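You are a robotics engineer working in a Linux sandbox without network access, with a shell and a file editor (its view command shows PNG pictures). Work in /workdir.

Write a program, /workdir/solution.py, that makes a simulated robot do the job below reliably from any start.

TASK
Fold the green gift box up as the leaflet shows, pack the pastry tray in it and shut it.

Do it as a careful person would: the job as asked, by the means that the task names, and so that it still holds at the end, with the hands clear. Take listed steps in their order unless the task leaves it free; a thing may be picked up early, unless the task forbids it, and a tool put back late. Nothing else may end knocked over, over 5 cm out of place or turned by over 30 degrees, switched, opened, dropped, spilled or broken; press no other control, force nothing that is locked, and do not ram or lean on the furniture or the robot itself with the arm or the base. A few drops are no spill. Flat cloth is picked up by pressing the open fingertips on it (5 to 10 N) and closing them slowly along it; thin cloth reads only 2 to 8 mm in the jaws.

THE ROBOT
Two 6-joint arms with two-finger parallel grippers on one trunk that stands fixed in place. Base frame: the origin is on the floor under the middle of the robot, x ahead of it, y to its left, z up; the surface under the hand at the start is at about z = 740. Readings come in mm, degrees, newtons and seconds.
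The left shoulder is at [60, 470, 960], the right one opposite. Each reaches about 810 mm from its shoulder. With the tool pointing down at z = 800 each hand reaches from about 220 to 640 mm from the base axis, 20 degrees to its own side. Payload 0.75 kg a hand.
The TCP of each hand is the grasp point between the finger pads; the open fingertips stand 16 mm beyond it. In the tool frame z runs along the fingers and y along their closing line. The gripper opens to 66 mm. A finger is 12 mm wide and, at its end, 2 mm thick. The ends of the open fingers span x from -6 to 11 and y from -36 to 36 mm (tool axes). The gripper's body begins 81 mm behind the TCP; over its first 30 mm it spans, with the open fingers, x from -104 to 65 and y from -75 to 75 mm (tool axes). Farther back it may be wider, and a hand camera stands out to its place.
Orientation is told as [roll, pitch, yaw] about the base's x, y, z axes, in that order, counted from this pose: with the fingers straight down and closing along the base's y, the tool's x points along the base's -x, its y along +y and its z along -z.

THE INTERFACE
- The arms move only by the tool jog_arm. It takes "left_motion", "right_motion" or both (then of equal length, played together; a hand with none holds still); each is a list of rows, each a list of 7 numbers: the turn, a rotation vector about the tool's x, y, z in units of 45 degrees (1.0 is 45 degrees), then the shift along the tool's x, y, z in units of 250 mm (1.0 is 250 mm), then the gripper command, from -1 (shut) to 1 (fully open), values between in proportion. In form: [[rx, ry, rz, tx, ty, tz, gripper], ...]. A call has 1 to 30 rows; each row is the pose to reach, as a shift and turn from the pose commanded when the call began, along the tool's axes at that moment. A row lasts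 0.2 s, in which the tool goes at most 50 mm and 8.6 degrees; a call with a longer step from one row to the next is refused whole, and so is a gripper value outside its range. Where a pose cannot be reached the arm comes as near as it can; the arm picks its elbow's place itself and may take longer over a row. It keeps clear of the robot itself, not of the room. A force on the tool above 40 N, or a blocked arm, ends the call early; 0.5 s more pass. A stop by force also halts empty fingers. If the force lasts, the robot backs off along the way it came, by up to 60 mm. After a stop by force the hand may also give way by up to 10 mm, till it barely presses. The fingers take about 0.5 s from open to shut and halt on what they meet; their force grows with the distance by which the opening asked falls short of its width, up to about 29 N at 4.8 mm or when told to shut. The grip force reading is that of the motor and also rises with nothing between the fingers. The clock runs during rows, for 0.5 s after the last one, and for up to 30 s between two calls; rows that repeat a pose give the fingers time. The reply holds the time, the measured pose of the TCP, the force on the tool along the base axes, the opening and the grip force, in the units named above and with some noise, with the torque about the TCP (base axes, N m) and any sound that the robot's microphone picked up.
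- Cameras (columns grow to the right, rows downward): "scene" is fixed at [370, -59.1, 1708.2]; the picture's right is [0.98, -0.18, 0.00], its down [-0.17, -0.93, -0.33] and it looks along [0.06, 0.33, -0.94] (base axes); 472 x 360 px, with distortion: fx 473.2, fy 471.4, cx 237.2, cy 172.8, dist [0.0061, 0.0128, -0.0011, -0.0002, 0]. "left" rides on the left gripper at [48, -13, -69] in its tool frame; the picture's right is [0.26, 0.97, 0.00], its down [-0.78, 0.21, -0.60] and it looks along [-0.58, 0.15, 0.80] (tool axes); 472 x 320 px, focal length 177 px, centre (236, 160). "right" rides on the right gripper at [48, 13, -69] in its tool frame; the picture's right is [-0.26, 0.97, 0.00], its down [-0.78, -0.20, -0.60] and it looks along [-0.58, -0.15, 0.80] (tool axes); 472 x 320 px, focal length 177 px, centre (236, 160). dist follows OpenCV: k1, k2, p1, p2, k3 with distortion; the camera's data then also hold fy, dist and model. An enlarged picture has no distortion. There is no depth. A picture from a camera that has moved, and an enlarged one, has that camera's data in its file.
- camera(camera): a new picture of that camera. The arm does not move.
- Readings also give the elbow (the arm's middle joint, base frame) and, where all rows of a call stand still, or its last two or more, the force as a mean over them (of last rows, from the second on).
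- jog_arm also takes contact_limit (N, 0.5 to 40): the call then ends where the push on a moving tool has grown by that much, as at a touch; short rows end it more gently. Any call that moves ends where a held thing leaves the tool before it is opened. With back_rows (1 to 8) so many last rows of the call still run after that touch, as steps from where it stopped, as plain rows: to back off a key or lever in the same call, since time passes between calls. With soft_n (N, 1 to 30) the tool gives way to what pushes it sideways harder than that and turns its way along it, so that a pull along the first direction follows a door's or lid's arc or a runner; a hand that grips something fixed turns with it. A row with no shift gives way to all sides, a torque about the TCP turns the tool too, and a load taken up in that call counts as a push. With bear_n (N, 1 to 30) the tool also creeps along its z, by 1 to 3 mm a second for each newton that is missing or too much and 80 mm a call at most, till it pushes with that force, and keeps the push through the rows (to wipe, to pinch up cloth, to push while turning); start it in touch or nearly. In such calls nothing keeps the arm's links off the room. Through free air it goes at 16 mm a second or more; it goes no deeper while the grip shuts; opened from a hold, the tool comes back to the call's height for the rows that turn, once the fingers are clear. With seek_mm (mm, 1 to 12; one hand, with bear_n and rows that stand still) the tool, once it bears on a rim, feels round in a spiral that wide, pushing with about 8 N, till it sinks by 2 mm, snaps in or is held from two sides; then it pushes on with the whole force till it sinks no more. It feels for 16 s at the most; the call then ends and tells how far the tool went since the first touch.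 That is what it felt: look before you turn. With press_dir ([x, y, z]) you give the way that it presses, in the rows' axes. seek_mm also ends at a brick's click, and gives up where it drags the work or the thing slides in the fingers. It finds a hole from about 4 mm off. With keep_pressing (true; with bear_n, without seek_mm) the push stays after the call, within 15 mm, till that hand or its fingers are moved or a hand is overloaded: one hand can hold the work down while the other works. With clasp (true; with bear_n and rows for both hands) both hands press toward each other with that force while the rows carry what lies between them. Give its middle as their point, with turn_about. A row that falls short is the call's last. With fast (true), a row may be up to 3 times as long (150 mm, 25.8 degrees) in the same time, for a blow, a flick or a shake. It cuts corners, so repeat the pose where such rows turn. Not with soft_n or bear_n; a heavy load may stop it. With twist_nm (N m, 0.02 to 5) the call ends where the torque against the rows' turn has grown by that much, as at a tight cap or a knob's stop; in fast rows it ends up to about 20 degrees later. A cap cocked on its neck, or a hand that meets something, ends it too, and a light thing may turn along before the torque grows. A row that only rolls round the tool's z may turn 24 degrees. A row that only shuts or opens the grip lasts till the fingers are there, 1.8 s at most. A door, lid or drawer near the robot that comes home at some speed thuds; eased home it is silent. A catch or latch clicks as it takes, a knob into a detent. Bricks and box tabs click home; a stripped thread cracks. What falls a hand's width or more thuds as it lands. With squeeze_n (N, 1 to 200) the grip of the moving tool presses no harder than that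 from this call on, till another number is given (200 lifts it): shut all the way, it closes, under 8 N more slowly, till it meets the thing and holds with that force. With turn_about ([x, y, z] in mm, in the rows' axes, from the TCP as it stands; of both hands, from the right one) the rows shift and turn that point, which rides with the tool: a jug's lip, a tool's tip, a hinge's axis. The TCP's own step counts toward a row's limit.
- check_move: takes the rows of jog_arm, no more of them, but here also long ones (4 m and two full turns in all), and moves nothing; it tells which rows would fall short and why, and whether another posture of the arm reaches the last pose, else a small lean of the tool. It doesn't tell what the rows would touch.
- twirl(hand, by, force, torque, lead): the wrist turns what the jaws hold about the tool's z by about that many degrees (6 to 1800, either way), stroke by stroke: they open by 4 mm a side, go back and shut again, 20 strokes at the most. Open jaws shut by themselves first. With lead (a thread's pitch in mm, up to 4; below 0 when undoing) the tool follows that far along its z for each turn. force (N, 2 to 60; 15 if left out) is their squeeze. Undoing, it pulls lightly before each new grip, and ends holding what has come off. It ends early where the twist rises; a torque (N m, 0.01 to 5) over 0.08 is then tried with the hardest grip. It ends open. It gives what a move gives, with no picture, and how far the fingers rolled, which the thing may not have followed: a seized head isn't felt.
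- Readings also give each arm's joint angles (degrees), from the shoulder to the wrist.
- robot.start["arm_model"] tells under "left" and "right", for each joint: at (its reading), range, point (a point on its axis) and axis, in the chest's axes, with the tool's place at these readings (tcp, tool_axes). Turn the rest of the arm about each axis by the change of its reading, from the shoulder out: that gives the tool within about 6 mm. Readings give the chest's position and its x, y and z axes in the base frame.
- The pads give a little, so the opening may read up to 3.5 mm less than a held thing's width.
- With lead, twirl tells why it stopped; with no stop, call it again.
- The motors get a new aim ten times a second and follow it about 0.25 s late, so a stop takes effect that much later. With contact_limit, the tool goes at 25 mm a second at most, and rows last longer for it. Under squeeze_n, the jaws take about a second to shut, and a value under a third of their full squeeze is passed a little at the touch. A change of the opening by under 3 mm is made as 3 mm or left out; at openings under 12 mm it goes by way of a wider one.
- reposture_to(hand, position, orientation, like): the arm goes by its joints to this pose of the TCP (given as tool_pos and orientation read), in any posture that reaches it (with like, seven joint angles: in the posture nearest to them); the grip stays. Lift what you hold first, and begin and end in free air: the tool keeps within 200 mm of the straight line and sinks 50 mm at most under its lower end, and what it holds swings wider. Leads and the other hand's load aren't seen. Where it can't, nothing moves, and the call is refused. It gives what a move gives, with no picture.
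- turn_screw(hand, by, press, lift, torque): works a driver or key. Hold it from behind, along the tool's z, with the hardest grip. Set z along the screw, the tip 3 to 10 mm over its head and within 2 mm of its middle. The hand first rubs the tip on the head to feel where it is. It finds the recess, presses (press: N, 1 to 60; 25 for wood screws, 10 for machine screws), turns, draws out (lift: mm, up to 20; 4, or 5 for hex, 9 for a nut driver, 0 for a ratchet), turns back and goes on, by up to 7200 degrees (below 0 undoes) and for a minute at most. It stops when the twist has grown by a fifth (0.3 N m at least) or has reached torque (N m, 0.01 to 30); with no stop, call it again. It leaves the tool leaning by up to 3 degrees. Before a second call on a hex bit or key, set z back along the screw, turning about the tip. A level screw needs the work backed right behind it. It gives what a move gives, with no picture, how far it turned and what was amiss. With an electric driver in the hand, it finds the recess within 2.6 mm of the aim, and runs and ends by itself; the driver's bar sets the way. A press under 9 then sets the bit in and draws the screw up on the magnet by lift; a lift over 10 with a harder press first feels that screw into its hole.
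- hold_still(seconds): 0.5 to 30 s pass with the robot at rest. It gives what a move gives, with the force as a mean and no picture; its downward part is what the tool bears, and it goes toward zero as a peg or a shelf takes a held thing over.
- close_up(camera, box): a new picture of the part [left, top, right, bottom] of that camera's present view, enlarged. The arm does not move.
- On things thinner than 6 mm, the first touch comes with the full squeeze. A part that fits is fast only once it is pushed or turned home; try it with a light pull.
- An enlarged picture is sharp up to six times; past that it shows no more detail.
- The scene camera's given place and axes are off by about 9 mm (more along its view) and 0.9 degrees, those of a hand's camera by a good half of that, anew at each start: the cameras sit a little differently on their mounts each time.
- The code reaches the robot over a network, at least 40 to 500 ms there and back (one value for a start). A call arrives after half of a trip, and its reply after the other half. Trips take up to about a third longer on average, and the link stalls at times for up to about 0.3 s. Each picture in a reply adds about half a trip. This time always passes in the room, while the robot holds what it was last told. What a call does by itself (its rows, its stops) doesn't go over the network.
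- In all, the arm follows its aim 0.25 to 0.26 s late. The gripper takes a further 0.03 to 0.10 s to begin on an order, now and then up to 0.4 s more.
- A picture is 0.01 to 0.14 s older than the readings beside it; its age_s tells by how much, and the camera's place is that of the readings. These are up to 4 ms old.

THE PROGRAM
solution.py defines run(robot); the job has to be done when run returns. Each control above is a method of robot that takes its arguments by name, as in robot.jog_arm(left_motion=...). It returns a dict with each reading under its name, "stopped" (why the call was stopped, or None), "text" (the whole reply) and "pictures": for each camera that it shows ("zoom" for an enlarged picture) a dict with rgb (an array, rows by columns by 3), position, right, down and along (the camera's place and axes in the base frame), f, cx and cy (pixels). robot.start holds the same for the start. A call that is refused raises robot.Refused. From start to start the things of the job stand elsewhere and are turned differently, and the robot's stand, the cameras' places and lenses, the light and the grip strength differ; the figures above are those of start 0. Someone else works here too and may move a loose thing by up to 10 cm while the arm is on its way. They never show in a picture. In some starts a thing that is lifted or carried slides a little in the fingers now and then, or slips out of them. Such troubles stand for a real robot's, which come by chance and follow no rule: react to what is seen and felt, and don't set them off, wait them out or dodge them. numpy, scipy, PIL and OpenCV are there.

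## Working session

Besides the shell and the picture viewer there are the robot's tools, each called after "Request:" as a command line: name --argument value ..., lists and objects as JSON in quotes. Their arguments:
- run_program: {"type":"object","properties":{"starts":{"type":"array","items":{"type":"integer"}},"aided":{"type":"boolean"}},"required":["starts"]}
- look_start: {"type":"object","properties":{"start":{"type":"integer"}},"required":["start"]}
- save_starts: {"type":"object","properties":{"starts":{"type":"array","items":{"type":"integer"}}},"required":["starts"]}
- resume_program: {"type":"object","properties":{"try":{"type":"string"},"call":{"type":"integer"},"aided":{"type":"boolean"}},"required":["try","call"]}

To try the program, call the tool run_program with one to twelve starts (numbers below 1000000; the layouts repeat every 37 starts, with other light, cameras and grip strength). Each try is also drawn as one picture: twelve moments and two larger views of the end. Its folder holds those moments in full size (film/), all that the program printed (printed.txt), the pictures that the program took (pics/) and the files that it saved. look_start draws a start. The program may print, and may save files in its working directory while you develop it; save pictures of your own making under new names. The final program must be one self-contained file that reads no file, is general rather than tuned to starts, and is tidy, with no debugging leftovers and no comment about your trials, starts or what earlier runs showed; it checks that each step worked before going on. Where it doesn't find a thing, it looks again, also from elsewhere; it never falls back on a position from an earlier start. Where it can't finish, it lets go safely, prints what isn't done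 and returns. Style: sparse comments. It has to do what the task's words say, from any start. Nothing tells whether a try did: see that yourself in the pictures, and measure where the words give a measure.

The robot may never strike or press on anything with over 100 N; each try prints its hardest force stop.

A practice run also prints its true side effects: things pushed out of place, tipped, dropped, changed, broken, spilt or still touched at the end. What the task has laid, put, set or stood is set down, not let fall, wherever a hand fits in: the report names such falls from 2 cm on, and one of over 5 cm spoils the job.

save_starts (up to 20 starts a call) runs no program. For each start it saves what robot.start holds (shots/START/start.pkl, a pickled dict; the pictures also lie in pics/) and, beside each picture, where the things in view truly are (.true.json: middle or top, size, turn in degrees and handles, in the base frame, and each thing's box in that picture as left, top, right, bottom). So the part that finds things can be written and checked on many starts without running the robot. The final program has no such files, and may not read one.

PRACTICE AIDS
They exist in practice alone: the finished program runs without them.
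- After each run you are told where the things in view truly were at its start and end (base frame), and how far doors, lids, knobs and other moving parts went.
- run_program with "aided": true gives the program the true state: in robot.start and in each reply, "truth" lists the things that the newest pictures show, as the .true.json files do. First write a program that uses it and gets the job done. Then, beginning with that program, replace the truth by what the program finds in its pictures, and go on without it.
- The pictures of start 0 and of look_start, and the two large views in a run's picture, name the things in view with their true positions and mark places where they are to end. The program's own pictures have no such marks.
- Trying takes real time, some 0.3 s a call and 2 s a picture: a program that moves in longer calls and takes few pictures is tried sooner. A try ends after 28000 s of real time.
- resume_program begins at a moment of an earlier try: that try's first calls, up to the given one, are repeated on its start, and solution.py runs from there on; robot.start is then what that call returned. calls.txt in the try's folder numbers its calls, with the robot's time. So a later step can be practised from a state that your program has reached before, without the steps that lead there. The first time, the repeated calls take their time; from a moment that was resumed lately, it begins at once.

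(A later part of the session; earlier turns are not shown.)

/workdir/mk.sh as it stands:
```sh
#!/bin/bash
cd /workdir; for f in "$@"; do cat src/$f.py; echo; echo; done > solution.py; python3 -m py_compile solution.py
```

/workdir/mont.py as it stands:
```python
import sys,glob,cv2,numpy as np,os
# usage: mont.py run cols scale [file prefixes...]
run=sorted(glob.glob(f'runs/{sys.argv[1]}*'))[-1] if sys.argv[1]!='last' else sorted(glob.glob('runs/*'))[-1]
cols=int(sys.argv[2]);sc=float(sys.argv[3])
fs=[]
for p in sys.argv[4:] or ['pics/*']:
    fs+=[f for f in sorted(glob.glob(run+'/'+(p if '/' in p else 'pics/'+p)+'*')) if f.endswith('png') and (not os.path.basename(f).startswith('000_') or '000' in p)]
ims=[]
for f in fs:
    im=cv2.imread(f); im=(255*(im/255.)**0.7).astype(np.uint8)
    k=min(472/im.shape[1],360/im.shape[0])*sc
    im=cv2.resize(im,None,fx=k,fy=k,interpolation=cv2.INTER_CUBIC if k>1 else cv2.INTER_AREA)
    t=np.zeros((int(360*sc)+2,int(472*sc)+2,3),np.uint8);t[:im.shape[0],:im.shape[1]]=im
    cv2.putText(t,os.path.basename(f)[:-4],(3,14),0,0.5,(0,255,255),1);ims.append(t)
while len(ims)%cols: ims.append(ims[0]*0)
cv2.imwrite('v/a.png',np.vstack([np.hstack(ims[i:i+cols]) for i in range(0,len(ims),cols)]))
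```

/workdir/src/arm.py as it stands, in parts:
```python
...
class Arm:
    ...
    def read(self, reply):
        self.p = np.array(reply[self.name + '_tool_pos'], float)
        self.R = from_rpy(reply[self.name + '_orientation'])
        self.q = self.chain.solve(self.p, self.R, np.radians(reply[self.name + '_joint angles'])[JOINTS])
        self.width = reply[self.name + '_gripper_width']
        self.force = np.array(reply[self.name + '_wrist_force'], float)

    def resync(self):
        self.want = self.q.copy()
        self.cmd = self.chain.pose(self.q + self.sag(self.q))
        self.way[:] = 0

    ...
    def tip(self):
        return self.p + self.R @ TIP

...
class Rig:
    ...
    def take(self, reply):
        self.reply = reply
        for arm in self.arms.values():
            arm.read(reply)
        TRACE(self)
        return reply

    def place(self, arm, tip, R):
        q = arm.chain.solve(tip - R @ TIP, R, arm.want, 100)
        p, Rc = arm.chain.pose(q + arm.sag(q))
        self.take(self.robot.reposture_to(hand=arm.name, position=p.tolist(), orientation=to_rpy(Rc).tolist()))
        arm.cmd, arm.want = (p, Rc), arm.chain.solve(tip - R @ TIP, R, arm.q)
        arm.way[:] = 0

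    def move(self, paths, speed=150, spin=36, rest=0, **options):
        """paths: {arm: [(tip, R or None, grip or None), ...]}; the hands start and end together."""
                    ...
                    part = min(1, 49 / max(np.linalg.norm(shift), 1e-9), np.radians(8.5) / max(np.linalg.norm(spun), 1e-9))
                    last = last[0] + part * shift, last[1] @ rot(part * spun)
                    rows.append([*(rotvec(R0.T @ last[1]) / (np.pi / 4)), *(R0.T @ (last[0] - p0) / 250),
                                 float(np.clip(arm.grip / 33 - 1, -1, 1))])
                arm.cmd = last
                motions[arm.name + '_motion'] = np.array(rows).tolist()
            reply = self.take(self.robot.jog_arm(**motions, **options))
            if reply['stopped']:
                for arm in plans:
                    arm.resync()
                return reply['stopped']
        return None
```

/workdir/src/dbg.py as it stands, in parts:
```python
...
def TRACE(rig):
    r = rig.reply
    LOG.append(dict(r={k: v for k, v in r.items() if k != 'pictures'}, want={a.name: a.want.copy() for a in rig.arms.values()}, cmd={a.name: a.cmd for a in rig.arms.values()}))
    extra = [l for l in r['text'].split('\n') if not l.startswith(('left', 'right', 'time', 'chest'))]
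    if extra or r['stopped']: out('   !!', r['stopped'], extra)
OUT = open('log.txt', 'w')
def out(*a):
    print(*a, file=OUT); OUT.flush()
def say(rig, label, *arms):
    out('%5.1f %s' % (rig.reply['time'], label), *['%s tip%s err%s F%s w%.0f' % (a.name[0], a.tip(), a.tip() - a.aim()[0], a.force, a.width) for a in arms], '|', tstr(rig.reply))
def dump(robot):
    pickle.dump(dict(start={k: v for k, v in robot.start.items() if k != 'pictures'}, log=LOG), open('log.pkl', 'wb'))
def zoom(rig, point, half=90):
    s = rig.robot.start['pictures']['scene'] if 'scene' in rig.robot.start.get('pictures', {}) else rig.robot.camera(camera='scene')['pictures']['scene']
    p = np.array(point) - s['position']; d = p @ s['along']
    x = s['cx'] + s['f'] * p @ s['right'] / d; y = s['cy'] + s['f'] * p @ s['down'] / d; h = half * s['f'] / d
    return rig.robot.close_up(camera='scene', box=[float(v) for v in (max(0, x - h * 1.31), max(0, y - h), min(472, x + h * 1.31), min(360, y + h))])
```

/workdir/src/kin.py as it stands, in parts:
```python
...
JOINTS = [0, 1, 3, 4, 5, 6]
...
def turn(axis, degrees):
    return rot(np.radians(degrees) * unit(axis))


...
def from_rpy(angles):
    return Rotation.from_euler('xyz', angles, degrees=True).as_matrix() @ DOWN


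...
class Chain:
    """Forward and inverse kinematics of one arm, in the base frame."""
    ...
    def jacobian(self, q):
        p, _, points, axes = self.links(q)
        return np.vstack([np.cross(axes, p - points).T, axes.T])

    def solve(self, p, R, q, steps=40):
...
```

Request:
run_program --starts '[1]' --aided true

```text
start 1: the program ran to its end; ended at 51 s after 32 calls; force stops 6, the hardest at 51 N; side effects: none; picture: runs/007_start1/film.png
truly, at the start (base frame, mm): green gift box middle [421.0, 142.0, 741.0], turned -90.0 degrees; pastry tray middle [415.0, -128.0, 754.0], turned 23.0 degrees; green gift box inside top [425.0, 142.0, 743.0], turned -90.0 degrees; green gift box right inner wall middle [421.0, -34.0, 741.0], turned to -0.0 degrees (shut 90.0, open 0.0); green gift box right wall top middle [421.0, -4.0, 741.0], turned to -0.0 degrees (shut 90.0, open 0.0); green gift box right front ear middle [343.0, 35.0, 741.0], turned to -0.0 degrees (shut 90.0, open 0.0); green gift box right outer wall middle [421.0, 26.0, 741.0], turned to -0.0 degrees (shut 90.0, open 0.0); green gift box left wall top middle [420.0, 289.0, 741.0], turned to -0.0 degrees (shut 90.0, open 0.0); green gift box left outer wall middle [420.0, 258.0, 741.0], turned to -0.0 degrees (shut 90.0, open 0.0); green gift box left inner wall middle [420.0, 319.0, 741.0], turned to -0.0 degrees (shut 90.0, open 0.0); green gift box left front ear middle [343.0, 249.0, 741.0], turned to -0.0 degrees (shut 90.0, open 0.0); green gift box right back ear middle [499.0, 35.0, 741.0], turned to 0.0 degrees (shut 90.0, open 0.0); green gift box left back ear middle [498.0, 250.0, 741.0], turned to 0.0 degrees (shut 90.0, open 0.0); green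 gift box front wall middle [342.0, 142.0, 741.0], turned to 0.0 degrees (shut 90.0, open 0.0); green gift box back wall middle [500.0, 143.0, 741.0], turned to -0.0 degrees (shut 90.0, open 0.0); green gift box left lid wing middle [577.0, 240.0, 741.0], turned to 0.0 degrees (shut 90.0, open 0.0)
truly, at the end (base frame, mm): green gift box middle [429.0, 138.0, 741.0], turned -82.0 degrees; pastry tray middle [415.0, -128.0, 754.0], turned 23.0 degrees; green gift box inside top [433.0, 138.0, 743.0], turned -82.0 degrees; green gift box left wall top middle [409.0, 283.0, 742.0], turned to -0.0 degrees (shut 90.0, open 0.0); green gift box left inner wall middle [405.0, 313.0, 742.0], turned to -0.0 degrees (shut 90.0, open 0.0); green gift box front wall middle [351.0, 127.0, 742.0], turned to 0.1 degrees (shut 90.0, open 0.0); green gift box left outer wall middle [413.0, 253.0, 742.0], turned to 0.1 degrees (shut 90.0, open 0.0); green gift box left front ear middle [338.0, 233.0, 742.0], turned to 0.7 degrees (shut 90.0, open 0.0); green gift box back wall middle [508.0, 149.0, 741.0], turned to -0.0 degrees (shut 90.0, open 0.0); green gift box right front ear middle [368.0, 21.0, 742.0], turned to 0.0 degrees (shut 90.0, open 0.0); green gift box right outer wall middle [446.0, 23.0, 742.0], turned to 0.0 degrees (shut 90.0, open 0.0); green gift box left back ear middle [491.0, 255.0, 742.0], turned to 0.3 degrees (shut 90.0, open 0.0); green gift box right wall top middle [450.0, -8.0, 742.0], turned to -0.0 degrees (shut 90.0, open 0.0); green gift box right back ear middle [521.0, 42.0, 742.0], turned to 0.0 degrees (shut 90.0, open 0.0); green gift box right inner wall middle [454.0, -37.0, 742.0], turned to -0.0 degrees (shut 90.0, open 0.0); green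 gift box lid middle [584.0, 160.0, 741.0], turned to -0.0 degrees (shut 90.0, open 0.0)
truly, parts that move: green gift box right inner wall turns from 90 (shut) to 0 (open) degrees: -0 at the start, -0 to -0 on the way, -0 at the end; green gift box right wall top turns from 90 (shut) to 0 (open) degrees: -0 at the start, -0 to -0 on the way, -0 at the end; green gift box right front ear turns from 90 (shut) to 0 (open) degrees: -0 at the start, -0 to -0 on the way, 0 at the end; green gift box right outer wall turns from 90 (shut) to 0 (open) degrees: -0 at the start, -0 to -0 on the way, 0 at the end; green gift box left wall top turns from 90 (shut) to 0 (open) degrees: -0 at the start, -0 to -0 on the way, -0 at the end; green gift box left outer wall turns from 90 (shut) to 0 (open) degrees: -0 at the start, -0 to 0.2 on the way, 0.1 at the end; green gift box left inner wall turns from 90 (shut) to 0 (open) degrees: -0 at the start, -0 to -0 on the way, -0 at the end; green gift box left front ear turns from 90 (shut) to 0 (open) degrees: -0 at the start, -0 to 0.7 on the way, 0.7 at the end
```

```bash
cd /workdir; cat $(ls -d runs/* | tail -1)/log.txt; python3 mont.py last 3 0.9
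```

```text
  5.3 above l tip[338.9 287.  758.8] err[ 1.9 -0.  -1.2] F[-4.4  0.7  4.7] w0 r tip[391.3 134.5 767.2] err[0.3 2.5 7.2] F[ -9.7 -15.3   3.2] w0 | box 421,142,741 y0 t0 
  7.1 hold r tip[390.6 134.5 740.5] err[-0.4  2.5  8.5] F[ -9.2 -13.4   5.8] w0 | box 421,143,741 y0 t0 
  8.3 hold r tip[393.  139.1 740. ] err[ 2.   7.1 18. ] F[ -9.8 -14.1  10.2] w0 | box 423,146,741 y0 t0 
 11.2 down lean40 l tip[341.1 291.5 736.6] err[2.1 0.5 1.6] F[-4.6  3.2  9.7] w0 r tip[393.2 139.3 740. ] err[ 2.2  7.3 18. ] F[ -7.5 -11.6   9.3] w0 | box 423,147,741 y0 t0 
 13.4 in l tip[346.1 273.1 736.4] err[7.1 7.1 1.4] F[-4.3  8.7  7.1] w0 r tip[398.4 137.  740. ] err[ 7.4  5.  18. ] F[ -6.9 -14.   11.3] w0 | box 428,144,741 y5 t0 
 14.7 up-2 l tip[344.5 272.6 737.1] err[ 5.5  6.6 -0.9] F[ 3.4  3.8 -7.1] w0 | box 428,144,741 y5 t0 
 15.9 up1 l tip[338.8 266.5 740.5] err[-0.2  0.5 -0.5] F[ 4.7 -0.2 -6.3] w0 | box 428,144,741 y5 t0 
 17.1 up4 l tip[338.2 266.8 743.1] err[-0.8  0.8 -0.9] F[ 4.5  0.1 -7.4] w0 | box 428,144,741 y5 t0 
 18.7 up10 l tip[337.9 266.5 750.2] err[-1.1  0.5  0.2] F[ 4.7  0.  -7.7] w0 | box 428,144,741 y5 t0 
 22.1 down lean25 l tip[346.2 288.4 737.8] err[ 2.2 -0.6  2.8] F[-5.8  4.1 11.4] w0 r tip[398.9 137.4 739.9] err[ 7.9  5.4 17.9] F[-3.7 -7.6  7.9] w0 | box 428,144,741 y5 t0 
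   !! stopped in row 7 (left hand): the force on the tool passed its limit at 42 N (the readings are from after the stop); the commanded pose is now the measured one ['stops so far: 1, the hardest at 42 N', 'stopped in row 7 (left hand): the force on the tool passed its limit at 42 N (the readings are from after the stop); the commanded pose is now the measured one']
 24.0 in l tip[346.4 287.6 737.9] err[ 0. -0.  0.] F[0.9 0.8 2.7] w0 r tip[398.7 137.4 740.1] err[ 7.7  5.4 18.1] F[-6.3 -9.3  2.1] w0 | box 428,144,741 y5 t0 
   !! None ['stops so far: 1, the hardest at 42 N']
 27.4 up-2 l tip[349.6 280.3 737.6] err[ 5.6 16.3 -0.4] F[-11.3  21.1  21.3] w0 | box 428,144,741 y5 t0 
   !! None ['stops so far: 1, the hardest at 42 N']
 28.6 up1 l tip[343.8 263.8 739.5] err[-0.2 -0.2 -1.5] F[ 0.2  0.2 -5.6] w0 | box 429,138,741 y8 t0 LFe=0
   !! None ['stops so far: 1, the hardest at 42 N']
 29.8 up4 l tip[343.5 264.1 742.8] err[-0.5  0.1 -1.2] F[ 1.1  0.6 -6.6] w0 | box 429,138,741 y8 t0 LFe=0
   !! None ['stops so far: 1, the hardest at 42 N']
 31.2 up10 l tip[344.7 263.7 749. ] err[ 0.7 -0.3 -1. ] F[ 4.3 -1.9 -6.4] w0 | box 429,138,741 y8 t0 LFe=0
   !! None ['stops so far: 1, the hardest at 42 N']
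   !! stopped in row 6 (left hand): the force on the tool passed its limit at 51 N (the readings are from after the stop); the commanded pose is now the measured one ['stops so far: 2, the hardest at 51 N', 'stopped in row 6 (left hand): the force on the tool passed its limit at 51 N (the readings are from after the stop); the commanded pose is now the measured one']
 34.8 down lean55 l tip[345.7 283.4 750.2] err[-0. -0.  0.] F[0.3 1.6 3.2] w0 r tip[399.8 137.  740.7] err[ 8.8  5.  18.7] F[-1.3 -2.6  0.1] w0 | box 429,138,741 y8 t0 LFe=0
   !! stopped in row 5 (left hand): the force on the tool passed its limit at 40 N (the readings are from after the stop); the commanded pose is now the measured one ['stops so far: 3, the hardest at 51 N', 'stopped in row 5 (left hand): the force on the tool passed its limit at 40 N (the readings are from after the stop); the commanded pose is now the measured one']
 36.4 in l tip[351.  282.4 750.9] err[0. 0. 0.] F[-1.1 -0.4  4.5] w0 r tip[399.7 137.1 740.7] err[ 8.7  5.1 18.7] F[-1.6 -1.9  0.9] w0 | box 429,138,741 y8 t0 LFe=0
   !! stopped in row 10 (left hand): the force on the tool passed its limit at 47 N (the readings are from after the stop); the commanded pose is now the measured one ['stops so far: 4, the hardest at 51 N', 'stopped in row 10 (left hand): the force on the tool passed its limit at 47 N (the readings are from after the stop); the commanded pose is now the measured one']
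 39.0 up-2 l tip[356.3 281.6 752.1] err[-0. -0.  0.] F[0.2 0.2 1.5] w0 | box 429,138,741 y8 t0 LFe=0
   !! stopped in row 13 (left hand): the force on the tool passed its limit at 46 N (the readings are from after the stop); the commanded pose is now the measured one ['stops so far: 5, the hardest at 51 N', 'stopped in row 13 (left hand): the force on the tool passed its limit at 46 N (the readings are from after the stop); the commanded pose is now the measured one']
 42.2 up1 l tip[362.7 280.8 752.8] err[ 0. -0.  0.] F[ 0.4 -0.9  0.9] w0 | box 429,138,741 y8 t0 LFe=0
   !! stopped in row 17 (left hand): the force on the tool passed its limit at 47 N (the readings are from after the stop); the commanded pose is now the measured one ['stops so far: 6, the hardest at 51 N', 'stopped in row 17 (left hand): the force on the tool passed its limit at 47 N (the readings are from after the stop); the commanded pose is now the measured one']
 46.1 up4 l tip[369.9 281.8 754.3] err[ 0. -0.  0.] F[-1.9  0.   3.4] w0 | box 429,138,741 y8 t0 LFe=0
   !! None ['stops so far: 6, the hardest at 51 N']
 50.5 up10 l tip[361.7 270.5 755.2] err[16.7 12.5  5.2] F[ 8.6 10.7 15. ] w0 | box 429,138,741 y8 t0 LFe=0
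```

View /workdir/v/a.png

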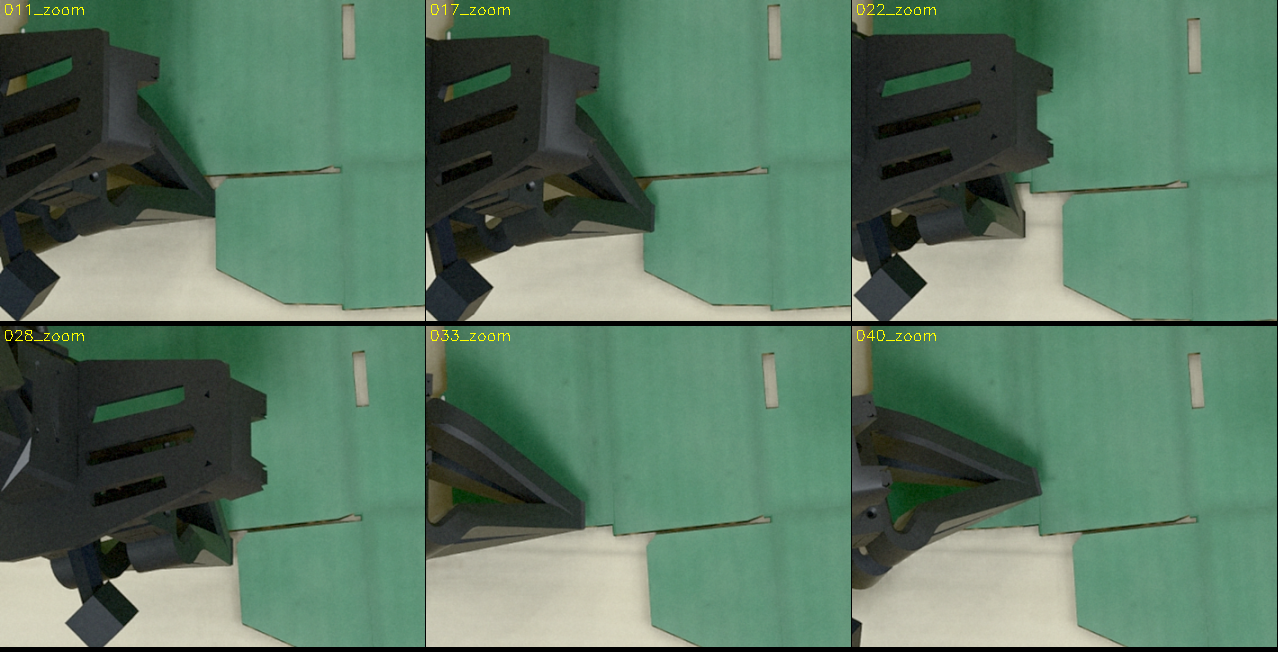

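```bash
cd /workdir; python3 - <<'E'
s=open('src/dbg.py').read()
s=s.replace("not l.startswith(('left', 'right', 'time', 'chest'))]","not l.startswith(('left', 'right', 'time', 'chest', 'stop'))]").replace("out('   !!', r['stopped'], extra)","out('   !!', (r['stopped'] or '')[:90], extra)")
open('src/dbg.py','w').write(s)
s=open('src/arm.py').read()
s=s.replace("""                for arm in plans:
                    arm.resync()""","""                for arm in plans:
                    arm.resync()
                    arm.cmd = arm.p, arm.R""")
open('src/arm.py','w').write(s)
E
cat > src/e2.py <<'E'
def run(robot):
    g = Rig(robot); L, Rr = g.left, g.right
    try:
        c = np.array([421, 142, 740.])
        RH = turn([1, 0, 0], 35) @ from_rpy([0, 0, 90])
        RL = from_rpy([-12, 0, 0])
        def fin(p, w): return c + p - RL[:, 1] * w / 2
        g.place(Rr, c + [-70, -50, 70], RH)
        g.place(L, fin([-82, 142, 70], 60), RL)
        g.move({L: [(fin([-82, 142, 15], 60), None, 60)], Rr: [(c + [-70, -40, 15], None, 56)]}, rest=2); say(g, 'above', L, Rr)
        g.move({Rr: [(c + [-70, -40, -15],)], L: [(fin([-82, 142, -5], 60),)]}, speed=30, rest=1); say(g, 'hold', L, Rr)
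        zoom(g, c + [-70, 130, 0], 60); robot.camera(camera='left')
        z0 = (L.tip() + L.R[:, 1] * 30)[2] - 740; out('z0', z0)
        g.move({L: [(fin([-82, 142, z0 + 0.5], 60),)]}, speed=10, rest=1); say(g, 'hover', L)
        for v in [136, 130, 124, 118]:
            g.move({L: [(fin([-82, v, z0 + 0.5], 60),)]}, speed=10, rest=1); say(g, 'v%d' % v, L, Rr)
        zoom(g, c + [-70, 130, 0], 60); robot.camera(camera='left')
        for z in [2, 4, 7, 10, 15]:
            g.move({L: [(fin([-82, 118 - z / 2, z0 + z], 60),)]}, speed=10, rest=1); say(g, 'up%d' % z, L)
        zoom(g, c + [-70, 130, 0], 60); robot.camera(camera='left')
    finally:
        dump(robot)
E
./mk.sh kin arm dbg e2
```

```text
(no output)
```

Request:
run_program --starts '[1]' --aided true

```text
start 1: the program ran to its end; ended at 22 s after 20 calls; force stops 0; side effects: gift box is still touched; gift box front is still touched; picture: runs/008_start1/film.png
truly, at the start (base frame, mm): green gift box middle [421.0, 142.0, 741.0], turned -90.0 degrees; pastry tray middle [415.0, -128.0, 754.0], turned 23.0 degrees; green gift box inside top [425.0, 142.0, 743.0], turned -90.0 degrees; green gift box right inner wall middle [421.0, -34.0, 741.0], turned to -0.0 degrees (shut 90.0, open 0.0); green gift box right wall top middle [421.0, -4.0, 741.0], turned to -0.0 degrees (shut 90.0, open 0.0); green gift box right front ear middle [343.0, 35.0, 741.0], turned to -0.0 degrees (shut 90.0, open 0.0); green gift box right outer wall middle [421.0, 26.0, 741.0], turned to -0.0 degrees (shut 90.0, open 0.0); green gift box left wall top middle [420.0, 289.0, 741.0], turned to -0.0 degrees (shut 90.0, open 0.0); green gift box left outer wall middle [420.0, 258.0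, 741.0], turned to -0.0 degrees (shut 90.0, open 0.0); green gift box left inner wall middle [420.0, 319.0, 741.0], turned to -0.0 degrees (shut 90.0, open 0.0); green gift box left front ear middle [343.0, 249.0, 741.0], turned to -0.0 degrees (shut 90.0, open 0.0); green gift box right back ear middle [499.0, 35.0, 741.0], turned to 0.0 degrees (shut 90.0, open 0.0); green gift box left back ear middle [498.0, 250.0, 741.0], turned to 0.0 degrees (shut 90.0, open 0.0); green gift box front wall middle [342.0, 142.0, 741.0], turned to 0.0 degrees (shut 90.0, open 0.0); green gift box back wall middle [500.0, 143.0, 741.0], turned to -0.0 degrees (shut 90.0, open 0.0); green gift box left lid wing middle [577.0, 240.0, 741.0], turned to 0.0 degrees (shut 90.0, open 0.0)
truly, at the end (base frame, mm): green gift box middle [426.0, 149.0, 741.0], turned -90.0 degrees; pastry tray middle [415.0, -128.0, 754.0], turned 23.0 degrees; green gift box inside top [430.0, 149.0, 743.0], turned -90.0 degrees; green gift box left front ear middle [348.0, 256.0, 742.0], turned to 0.0 degrees (shut 90.0, open 0.0); green gift box front wall middle [348.0, 148.0, 741.0], turned to 0.0 degrees (shut 90.0, open 0.0); green gift box right front ear middle [349.0, 41.0, 742.0], turned to 0.0 degrees (shut 90.0, open 0.0); green gift box left outer wall middle [426.0, 265.0, 742.0], turned to 0.0 degrees (shut 90.0, open 0.0); green gift box right outer wall middle [427.0, 33.0, 742.0], turned to 0.0 degrees (shut 90.0, open 0.0); green gift box left wall top middle [426.0, 295.0, 742.0], turned to -0.0 degrees (shut 90.0, open 0.0); green gift box right wall top middle [427.0, 2.0, 742.0], turned to -0.0 degrees (shut 90.0, open 0.0); green gift box left inner wall middle [426.0, 325.0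, 742.0], turned to -0.0 degrees (shut 90.0, open 0.0); green gift box right inner wall middle [427.0, -28.0, 742.0], turned to -0.0 degrees (shut 90.0, open 0.0); green gift box back wall middle [506.0, 149.0, 742.0], turned to 0.0 degrees (shut 90.0, open 0.0); green gift box right back ear middle [504.0, 41.0, 742.0], turned to 0.0 degrees (shut 90.0, open 0.0); green gift box left back ear middle [504.0, 256.0, 742.0], turned to 0.1 degrees (shut 90.0, open 0.0); green gift box lid middle [583.0, 149.0, 742.0], turned to -0.0 degrees (shut 90.0, open 0.0)
truly, parts that move: green gift box right inner wall turns from 90 (shut) to 0 (open) degrees: -0 at the start, -0 to -0 on the way, -0 at the end; green gift box right wall top turns from 90 (shut) to 0 (open) degrees: -0 at the start, -0 to -0 on the way, -0 at the end; green gift box right front ear turns from 90 (shut) to 0 (open) degrees: -0 at the start, -0 to -0 on the way, 0 at the end; green gift box right outer wall turns from 90 (shut) to 0 (open) degrees: -0 at the start, -0 to -0 on the way, 0 at the end; green gift box left wall top turns from 90 (shut) to 0 (open) degrees: -0 at the start, -0 to -0 on the way, -0 at the end; green gift box left outer wall turns from 90 (shut) to 0 (open) degrees: -0 at the start, -0 to -0 on the way, 0 at the end; green gift box left inner wall turns from 90 (shut) to 0 (open) degrees: -0 at the start, -0 to -0 on the way, -0 at the end; green gift box left front ear turns from 90 (shut) to 0 (open) degrees: -0 at the start, -0.2 to -0 on the way, 0 at the end
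```

```bash
cd /workdir; cat $(ls -d runs/* | tail -1)/log.txt; python3 mont.py last 3 0.9 '*zoom' '*left'
```

```text
  5.4 above l tip[339.  256.2 759.6] err[-0.   1.5 -1.6] F[ 1.3 -0.1  2.5] w60 r tip[351.5 103.9 761.9] err[0.5 1.9 6.9] F[-7.3 -9.6  5.2] w56 | box 421,142,741 y0 t0 
  7.4 hold l tip[339.  255.8 745.7] err[0.  1.1 4.5] F[-2.9  4.5 17.1] w60 r tip[356.2 111.1 743.9] err[ 5.2  9.1 18.9] F[ -6.  -10.1  12.2] w56 | box 424,148,741 y0 t0 
z0 -0.49204232030456296
  9.1 hover l tip[337.9 256.7 745.8] err[-1.1  2.  -0.4] F[ 2.5 -2.  -6.2] w60 | box 425,149,741 y0 t0 
 10.5 v136 l tip[341.1 249.7 748.5] err[2.1 1.  2.3] F[-4.3  5.   4.4] w60 r tip[356.3 111.5 744. ] err[ 5.3  9.5 19. ] F[-5.8 -9.  12. ] w56 | box 425,149,741 y0 t0 
 12.1 v130 l tip[341.8 249.3 748.2] err[2.8 6.6 2. ] F[-6.5  9.3  9.9] w61 r tip[356.4 111.5 743.9] err[ 5.4  9.5 18.9] F[-4.8 -9.2 10.9] w56 | box 425,149,741 y0 t0 
 13.5 v124 l tip[342.4 248.9 747.8] err[ 3.4 12.3  1.6] F[-9.6 15.4 18.1] w61 r tip[356.6 111.5 743.9] err[ 5.6  9.5 18.9] F[ -4.6 -10.1  10.6] w56 | box 425,149,741 y0 t0 
 15.1 v118 l tip[343.4 247.3 747.8] err[ 4.4 16.6  1.6] F[-10.2  20.4  20.1] w62 r tip[358.3 110.8 743.9] err[ 7.3  8.8 18.9] F[-3.9 -9.8 12.1] w56 | box 426,148,741 y0 t0 
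 16.4 up2 l tip[341.  226.8 751.3] err[ 2.  -2.9  3.6] F[-4.5  3.3  1. ] w60 | box 426,148,741 y0 t0 
 17.6 up4 l tip[341.6 226.9 751.4] err[ 2.6 -1.8  1.7] F[ 1.   0.5 -5.2] w60 | box 426,148,741 y0 t0 
 18.9 up7 l tip[341.  225.9 753.1] err[ 2.  -1.3  0.4] F[-0.3  1.4 -5.7] w60 | box 426,148,741 y0 t0 
 20.1 up10 l tip[341.2 225.5 756.2] err[ 2.2 -0.1  0.5] F[-0.1  1.2 -5.3] w60 | box 426,148,741 y0 t0 
 21.5 up15 l tip[340.7 222.4 761.3] err[ 1.7 -0.7  0.6] F[-0.2  1.2 -6.1] w60 | box 426,148,741 y0 t0 
```

View /workdir/v/a.png

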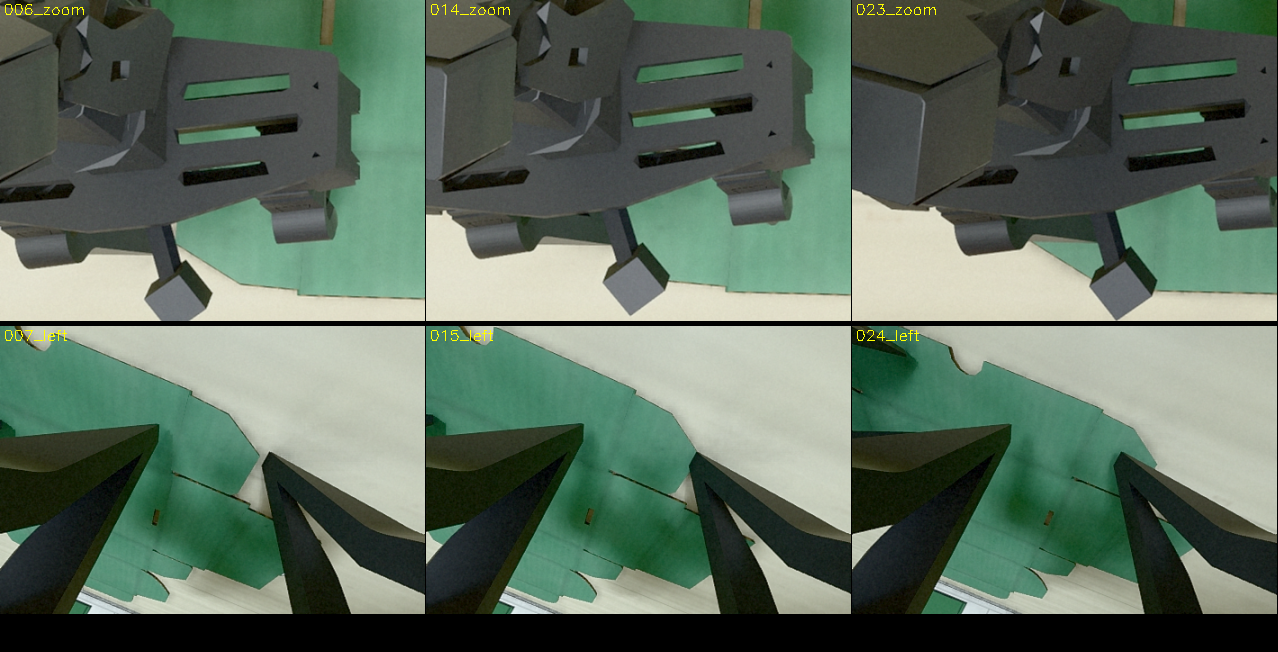

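```bash
cd /workdir; cat > an2.py <<'E'
import sys,pickle,glob; sys.path.insert(0,'src')
from kin import *
np.set_printoptions(precision=2,suppress=True,linewidth=200)
for run,hs in [('008',['left','right']),('006',['right'])]:
  D=pickle.load(open(glob.glob(f'runs/{run}*')[0]+'/log.pkl','rb'));s=D['start']
  for h in hs:
    ch=Chain(s['arm_model'][h],np.array(s['chest position']));print(run,h)
    for i,l in enumerate(D['log'][2:] if h=='left' else D['log'][2:(6 if run=='008' else 10)]):
        r=l['r'];q=np.radians(r[h+'_joint angles'])[JOINTS]
        Rm=from_rpy(r[h+'_orientation']);pm=np.array(r[h+'_tool_pos'])
        qm=ch.solve(pm,Rm,q); qc=ch.solve(*l['cmd'][h],q)
        J=ch.jacobian(q);J[:3]/=1000
        F=r.get(h+'_mean force',r[h+'_wrist_force'])
        print(np.degrees(qm).round(1),'E',np.degrees(qc-qm),'W',np.degrees(l['want'][h]-qm),'JF',J.T@np.r_[F,0,0,0],np.array(r[h+'_torque']))
E
python3 an2.py
```

```text
008 left
[ 31.   20.7 125.5  21.4  29.4  12.7] E [ 0.23 -0.45 -0.1  -0.04  0.14  0.16] W [ 0.23 -0.18 -0.19 -0.26  0.3   0.51] JF [-0.01 -1.28 -1.15  0.11 -0.27 -0.  ] [-0.01  0.03  0.03]
[ 31.1  23.  125.6  23.   26.9  10.9] E [ 0.13  0.57 -0.17  0.78 -0.68 -0.92] W [ 0.13  0.89 -0.23  0.56 -0.52 -0.57] JF [-0.66 -5.03 -0.87 -0.03  0.6  -0.  ] [0.6  0.16 0.13]
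[ 31.1  23.  125.6  22.5  27.3  11.3] E [ 0.07 -1.39 -0.13  0.29  0.1   0.1 ] W [ 0.07  0.08 -0.24  0.47 -0.05 -0.25] JF [ 0.04  1.53 -0.33  0.02 -0.52  0.  ] [-0.03 -0.07 -0.07]
[ 31.8  23.1 124.5  22.4  27.7  12.1] E [ 0.55  0.01 -0.81 -0.02 -0.15  0.59] W [ 0.33  0.33  0.12  0.17 -0.29  0.24] JF [-0.48 -0.33  2.01 -0.27  1.    0.  ] [ 0.13 -0.08 -0.13]
[ 31.8  23.3 124.2  21.9  28.   13.3] E [ 1.37  0.14 -1.18  0.09 -0.3   0.59] W [ 1.15  0.47 -0.25  0.27 -0.44  0.24] JF [-1.23 -1.49  2.85 -0.51  1.57  0.  ] [ 0.3  -0.05  0.01]
[ 31.9  23.5 123.8  21.3  28.4  14.7] E [ 2.13  0.27 -1.53  0.36 -0.49  0.48] W [ 1.91  0.61 -0.59  0.55 -0.63  0.13] JF [-2.29 -3.25  4.   -0.84  2.41  0.  ] [ 0.64 -0.03  0.1 ]
[ 32.1  23.7 123.2  20.7  28.7  16.1] E [ 2.75  0.39 -1.76  0.56 -0.66  0.31] W [ 2.53  0.73 -0.81  0.74 -0.8  -0.04] JF [-3.6  -3.39  5.01 -1.25  2.78  0.  ] [ 0.84 -0.05  0.13]
[ 35.   24.  121.7  20.7  28.7  16.6] E [-0.03 -0.74 -0.43  0.37 -0.33  0.14] W [-0.25  0.33  0.52  0.55 -0.46 -0.21] JF [ 0.14  0.71  2.28 -0.15  1.04 -0.  ] [ 0.03  0.02 -0.11]
[ 35.1  24.  121.7  20.3  28.6  17.5] E [ 0.09 -1.44 -0.5   0.41  0.06 -0.3 ] W [-0.13  0.06  0.45  0.59 -0.08 -0.65] JF [-0.38  1.82  0.77 -0.17 -0.09  0.  ] [-0.04 -0.07 -0.04]
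[ 35.2  23.8 121.5  20.   29.2  18.1] E [ 0.12 -1.64 -0.51  0.34  0.03 -0.22] W [-0.1  -0.14  0.45  0.52 -0.11 -0.57] JF [-0.32  2.31  1.58 -0.23  0.22  0.  ] [-0.05 -0.07 -0.05]
[ 35.3  23.4 121.2  19.5  29.9  18.6] E [ 0.29 -1.63 -0.48  0.44 -0.2  -0.06] W [ 0.07 -0.13  0.48  0.62 -0.33 -0.41] JF [-0.32  2.11  1.39 -0.21  0.17  0.  ] [-0.07 -0.06 -0.08]
[ 35.8  22.6 121.   18.8  30.6  20. ] E [ 0.11 -1.55 -0.6   0.5  -0.02 -0.35] W [-0.11 -0.07  0.38  0.68 -0.15 -0.7 ] JF [-0.29  2.43  1.61 -0.23  0.21  0.  ] [-0.04 -0.05 -0.08]
008 right
[ 57.1  53.8  66.2  33.9  34.1 -57.2] E [ 0.2  -0.38 -0.94  0.53 -0.7  -0.61] W [-0.02  0.52  0.31  0.28 -0.49 -0.26] JF [ 0.59 -0.15  2.33 -0.19  1.66 -0.  ] [-0.14  0.13  0.06]
[ 57.1  56.9  64.4  36.7  31.5 -60.4] E [ 0.19  0.16 -0.15  0.2  -0.27 -0.3 ] W [-0.03  1.08  1.09 -0.05 -0.07  0.05] JF [ 0.45 -5.48 -0.68  0.23  1.07 -0.  ] [-0.11 -0.16 -0.06]
[ 57.2  56.9  64.4  36.7  31.5 -60.4] E [ 0.17  0.14 -0.08  0.25 -0.31 -0.37] W [-0.05  1.06  1.16  0.   -0.1  -0.02] JF [ 0.4  -4.78 -0.3   0.17  1.12 -0.  ] [-0.15 -0.11 -0.11]
[ 57.2  56.9  64.3  36.5  31.4 -60.2] E [ 0.14  0.13 -0.06  0.37 -0.21 -0.5 ] W [-0.08  1.05  1.17  0.12 -0.   -0.15] JF [ 0.67 -5.55 -0.93  0.29  0.96 -0.  ] [-0.07 -0.16 -0.16]
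006 right
[52.1 66.5 37.5 22.8 53.6 41.7] E [-0.2  -0.6   0.01  0.24 -0.71 -0.44] W [-0.2   0.41  0.37 -0.02 -0.5  -0.09] JF [ 0.43 -2.39 -1.51  0.33 -0.42 -0.  ] [-0.14  0.09  0.  ]
[52.1 67.6 37.1 23.  52.8 41.2] E [-0.18 -0.86 -0.45  0.22 -0.53 -0.21] W [-0.18  0.15  0.6  -0.04 -0.31  0.14] JF [ 1.58  1.64  3.78 -0.05  3.45  0.  ] [ 0.05 -0.1  -0.09]
[52.1 68.3 36.4 22.9 52.1 41.1] E [-0.18 -1.14 -0.14  0.38 -0.14 -0.33] W [-0.18 -0.12  1.17  0.12  0.08  0.02] JF [-0.44 -1.8  -2.26  0.17 -1.63 -0.  ] [-0.03  0.14  0.04]
[52.1 68.5 36.2 22.9 51.9 41.3] E [-0.17 -0.84 -0.17  0.52 -0.18 -0.61] W [-0.17  0.18  1.13  0.26  0.04 -0.26] JF [-0.14 -1.91 -0.73  0.11  0.16 -0.  ] [-0.11  0.12  0.01]
[52.  68.7 36.7 23.1 51.1 40.8] E [-0.14 -0.57 -0.84  0.36  0.3  -0.31] W [-0.14  0.45  0.47  0.1   0.52  0.04] JF [-0.69 -2.63 -2.18  0.14 -1.12 -0.  ] [-0.18  0.07  0.01]
[52.1 68.9 36.8 23.4 51.  40.5] E [-0.18 -0.31 -1.11  0.21  0.19 -0.12] W [-0.18  0.71  0.2  -0.05  0.4   0.23] JF [ 0.19 -2.   -1.72  0.27 -0.86 -0.  ] [-0.14  0.1   0.03]
[52.1 69.3 37.  23.5 50.8 40.3] E [-0.15 -0.19 -1.56  0.17  0.09 -0.12] W [-0.15  0.82 -0.26 -0.09  0.31  0.23] JF [ 0.9  -0.44  1.4   0.09  1.82 -0.  ] [-0.13  0.11 -0.05]
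[52.  69.7 36.5 23.7 50.6 40.3] E [-0.14 -0.03 -1.32  0.01  0.08 -0.17] W [-0.14  0.99 -0.02 -0.24  0.3   0.18] JF [ 1.43 -0.61  2.18  0.14  2.82 -0.  ] [ 0.02 -0.02 -0.08]
```

```bash
cd /workdir; cat > src/e2.py <<'E'
def run(robot):
    g = Rig(robot); L, Rr = g.left, g.right
    try:
        c = np.array([421, 142, 740.])
        RH = turn([1, 0, 0], 35) @ from_rpy([0, 0, 90])
        RL = from_rpy([-12, 0, 0])
        def fin(p, w): return c + p - RL[:, 1] * w / 2
        g.place(Rr, c + [-70, -50, 70], RH)
        g.place(L, fin([-78, 148, 70], 60), RL)
        g.move({L: [(fin([-78, 148, 15], 60), None, 60)], Rr: [(c + [-70, -40, 15], None, 56)]}, rest=2); say(g, 'above', L, Rr)
        g.move({Rr: [(c + [-70, -40, -15],)], L: [(fin([-78, 148, -4], 60),)]}, speed=30, rest=1); say(g, 'hold', L, Rr)
        robot.camera(camera='left')
        z0 = (L.tip() + L.R[:, 1] * 30)[2] - 740; out('z0', z0)
        for v in [-32, -24, -16]:
            g.move({Rr: [(c + [-70, v, -15],)]}, speed=20, rest=1); say(g, 'push%d' % v, L, Rr)
        robot.camera(camera='left')
        for z in [0, 2, 4, 7, 10, 15]:
            g.move({L: [(fin([-78, 146 - z / 2, z0 + z], 60),)]}, speed=10, rest=1); say(g, 'up%d' % z, L)
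        robot.camera(camera='left')
    finally:
        dump(robot)
E
./mk.sh kin arm dbg e2
```

```text
(no output)
```

Request:
run_program --starts '[1]' --aided true

```text
start 1: the program ran to its end; ended at 20 s after 16 calls; force stops 0; side effects: gift box is still touched; gift box left front ear is still touched; picture: runs/009_start1/film.png
truly, at the start (base frame, mm): green gift box middle [421.0, 142.0, 741.0], turned -90.0 degrees; pastry tray middle [415.0, -128.0, 754.0], turned 23.0 degrees; green gift box inside top [425.0, 142.0, 743.0], turned -90.0 degrees; green gift box right inner wall middle [421.0, -34.0, 741.0], turned to -0.0 degrees (shut 90.0, open 0.0); green gift box right wall top middle [421.0, -4.0, 741.0], turned to -0.0 degrees (shut 90.0, open 0.0); green gift box right front ear middle [343.0, 35.0, 741.0], turned to -0.0 degrees (shut 90.0, open 0.0); green gift box right outer wall middle [421.0, 26.0, 741.0], turned to -0.0 degrees (shut 90.0, open 0.0); green gift box left wall top middle [420.0, 289.0, 741.0], turned to -0.0 degrees (shut 90.0, open 0.0); green gift box left outer wall middle [420.0, 258.0, 741.0], turned to -0.0 degrees (shut 90.0, open 0.0); green gift box left inner wall middle [420.0, 319.0, 741.0], turned to -0.0 degrees (shut 90.0, open 0.0); green gift box left front ear middle [343.0, 249.0, 741.0], turned to -0.0 degrees (shut 90.0, open 0.0); green gift box right back ear middle [499.0, 35.0, 741.0], turned to 0.0 degrees (shut 90.0, open 0.0); green gift box left back ear middle [498.0, 250.0, 741.0], turned to 0.0 degrees (shut 90.0, open 0.0); green gift box front wall middle [342.0, 142.0, 741.0], turned to 0.0 degrees (shut 90.0, open 0.0); green gift box back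 wall middle [500.0, 143.0, 741.0], turned to -0.0 degrees (shut 90.0, open 0.0); green gift box left lid wing middle [577.0, 240.0, 741.0], turned to 0.0 degrees (shut 90.0, open 0.0)
truly, at the end (base frame, mm): green gift box middle [429.0, 159.0, 741.0], turned -90.0 degrees; pastry tray middle [415.0, -128.0, 754.0], turned 23.0 degrees; green gift box inside top [433.0, 159.0, 743.0], turned -90.0 degrees; green gift box left front ear middle [352.0, 266.0, 747.0], turned to 14.9 degrees (shut 90.0, open 0.0); green gift box front wall middle [351.0, 159.0, 742.0], turned to 0.1 degrees (shut 90.0, open 0.0); green gift box right front ear middle [351.0, 52.0, 742.0], turned to 0.0 degrees (shut 90.0, open 0.0); green gift box left outer wall middle [430.0, 275.0, 742.0], turned to 0.0 degrees (shut 90.0, open 0.0); green gift box left wall top middle [430.0, 306.0, 742.0], turned to -0.0 degrees (shut 90.0, open 0.0); green gift box right outer wall middle [429.0, 43.0, 742.0], turned to 0.0 degrees (shut 90.0, open 0.0); green gift box left inner wall middle [430.0, 336.0, 742.0], turned to -0.0 degrees (shut 90.0, open 0.0); green gift box right wall top middle [429.0, 12.0, 742.0], turned to -0.0 degrees (shut 90.0, open 0.0); green gift box back wall middle [509.0, 159.0, 742.0], turned to -0.0 degrees (shut 90.0, open 0.0); green gift box right inner wall middle [429.0, -18.0, 742.0], turned to -0.0 degrees (shut 90.0, open 0.0); green gift box right back ear middle [507.0, 51.0, 742.0], turned to 0.0 degrees (shut 90.0, open 0.0); green gift box left back ear middle [508.0, 266.0, 742.0], turned to 0.1 degrees (shut 90.0, open 0.0); green gift box lid middle [586.0, 158.0, 742.0], turned to 0.0 degrees (shut 90.0, open 0.0)
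truly, parts that move: green gift box right inner wall turns from 90 (shut) to 0 (open) degrees: -0 at the start, -0 to -0 on the way, -0 at the end; green gift box right wall top turns from 90 (shut) to 0 (open) degrees: -0 at the start, -0 to -0 on the way, -0 at the end; green gift box right front ear turns from 90 (shut) to 0 (open) degrees: -0 at the start, -0 to -0 on the way, 0 at the end; green gift box right outer wall turns from 90 (shut) to 0 (open) degrees: -0 at the start, -0 to -0 on the way, 0 at the end; green gift box left wall top turns from 90 (shut) to 0 (open) degrees: -0 at the start, -0 to -0 on the way, -0 at the end; green gift box left outer wall turns from 90 (shut) to 0 (open) degrees: -0 at the start, -0 to -0 on the way, 0 at the end; green gift box left inner wall turns from 90 (shut) to 0 (open) degrees: -0 at the start, -0 to -0 on the way, -0 at the end; green gift box left front ear turns from 90 (shut) to 0 (open) degrees: -0 at the start, -0 to 14.9 on the way, 14.9 at the end
```

```bash
cd /workdir; cat $(ls -d runs/* | tail -1)/log.txt; python3 mont.py last 3 1 '*zoom' '*left'
```

```text
  5.4 above l tip[342.8 261.8 760.3] err[-0.2  1.2 -1. ] F[ 1.6 -1.1  4.3] w60 r tip[351.6 103.9 761.9] err[0.6 1.9 6.9] F[ -6.7 -10.    3.4] w56 | box 421,142,741 y0 t0 
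  7.4 hold l tip[342.9 262.1 746. ] err[-0.1  1.5  3.7] F[-2.5  2.5 14.1] w60 r tip[356.3 111.  744. ] err[ 5.3  9.  19. ] F[-6.7 -9.8 11.8] w56 | box 424,148,741 y0 t0 
z0 -0.3286919483416568
  8.9 push-32 l tip[342.9 262.2 746. ] err[-0.1  1.6  3.7] F[-2.7  2.3 15.3] w60 r tip[359.4 115.9 743.8] err[ 8.4  5.9 18.8] F[ -6.4 -12.8  10.8] w56 | box 427,153,741 y0 t0 
 10.4 push-24 l tip[342.9 262.2 746. ] err[-0.1  1.6  3.7] F[-2.4  2.9 14.2] w60 r tip[361.9 122.  744. ] err[10.9  4.  19. ] F[ -7.4 -15.6  11.4] w56 | box 429,158,741 y0 t0 
 11.8 push-16 l tip[342.9 262.2 745.9] err[-0.1  1.6  3.6] F[-2.9  3.2 14.6] w60 r tip[364.  128.  743.8] err[13.   2.  18.8] F[ -7.  -16.2  11.3] w56 | box 429,159,741 y0 t0 
 13.3 up0 l tip[342.7 261.6 746.6] err[-0.3  3.   0.6] F[-4.2  6.3 -0.5] w61 | box 429,159,741 y0 t0 LFe=0
 14.5 up2 l tip[342.8 261.5 747. ] err[-0.2  3.9 -1. ] F[-2.4  6.4 -4.1] w61 | box 429,159,741 y0 t0 LFe=1
 15.7 up4 l tip[342.8 261.9 747.8] err[-0.2  5.2 -2.1] F[-0.5  5.3 -4.9] w61 | box 429,159,741 y0 t0 LFe=2
 16.9 up7 l tip[343.1 261.6 750.4] err[ 0.1  6.4 -2.5] F[-1.4  5.  -6. ] w61 | box 429,159,741 y0 t0 LFe=5
 18.1 up10 l tip[343.2 261.  753.3] err[ 0.2  7.4 -2.6] F[-2.4  7.2 -6.2] w61 | box 429,159,741 y0 t0 LFe=9
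 19.5 up15 l tip[343.4 259.9 757.6] err[ 0.4  8.8 -3.3] F[-2.1  6.9 -6.5] w61 | box 429,159,741 y0 t0 LFe=14
```

View /workdir/v/a.png

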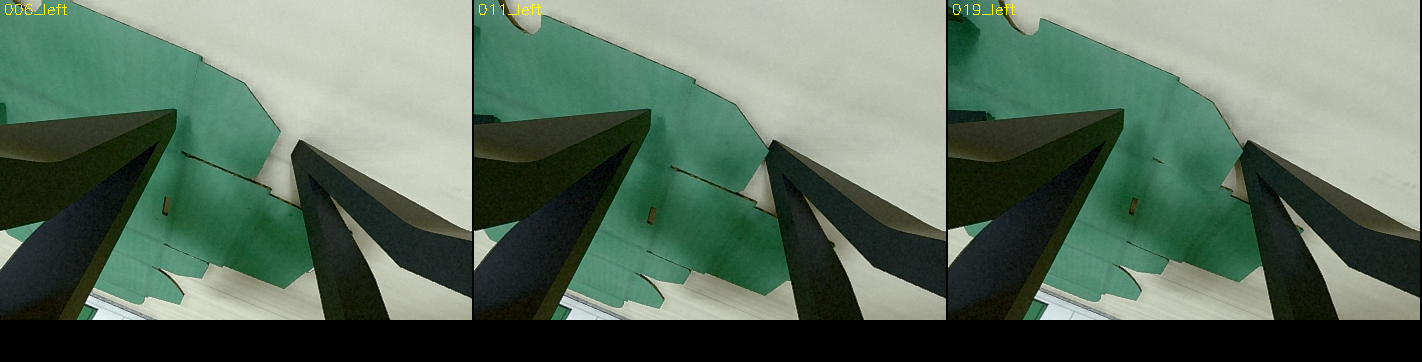

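```bash
cd /workdir
tail -3 runs/009*/calls.txt
cat > src/e3.py <<'E'
def run(robot):
    g = resume(robot); L, Rr = g.left, g.right
    try:
        c = np.array([351, 246.5, 741.])
        RL = from_rpy([-12, 0, 0])
        def fin(a, r): return c + [-8, r * np.cos(np.radians(a)), r * np.sin(np.radians(a))] - RL[:, 1] * 30
        for a, r in [(25, 38), (35, 36), (50, 34), (70, 32), (90, 32)]:
            g.move({L: [(fin(a, r),)]}, speed=30, rest=1); say(g, 'a%d' % a, L)
        robot.camera(camera='left')
        for top in [90, 110, 135, 160]:
            g.move({L: [(fin(a, 32),) for a in range(70, top + 1, 5)]}, speed=50, rest=1); say(g, 'top%d' % top, L)
            g.move({L: [(fin(a, 32),) for a in range(top, 19, -10)]}, speed=50, rest=1); say(g, 'rel', L)
            g.take(robot.hold_still(seconds=3)); say(g, 'wait')
        g.take(robot.hold_still(seconds=20)); say(g, 'wait')
        robot.camera(camera='left')
    finally:
        dump(robot)
E
cat >> src/dbg.py <<'E'
START = {}
def resume(robot):
    import base64
    st = pickle.loads(base64.b64decode(STATE))
    robot.start.setdefault('arm_model', st['start']['arm_model'])
    for k, v in st['r'].items(): robot.start.setdefault(k, v)
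    robot.start['arm_model'] = st['start']['arm_model']
    g = Rig(robot)
    for a in g.arms.values():
        a.cmd = st['cmd'][a.name]; a.want = st['want'][a.name]; a.grip = st.get('grip', {}).get(a.name, a.width)
    return g
E
cat > res.py <<'E'
import sys,pickle,glob,base64
run=glob.glob(f'runs/{sys.argv[1]}*')[0]; D=pickle.load(open(run+'/log.pkl','rb'))
t=float(sys.argv[2]) if len(sys.argv)>2 else 1e9
l=[x for x in D['log'] if x['r']['time']<=t+0.05][-1]
l=dict(l,start=D['start'])
open('src/state.py','w').write('STATE = %r\n'%base64.b64encode(pickle.dumps(l)))
print(run,l['r']['time'],[x for x in open(run+'/calls.txt') if abs(float(x.split()[1])-l['r']['time'])<0.3])
E
python3 res.py 009; ./mk.sh kin arm dbg state e3
```

```text
14 18.1 s jog_arm
15 19.5 s jog_arm
16 19.6 s camera
runs/009_start1 19.5 ['15 19.5 s jog_arm\n', '16 19.6 s camera\n']
```

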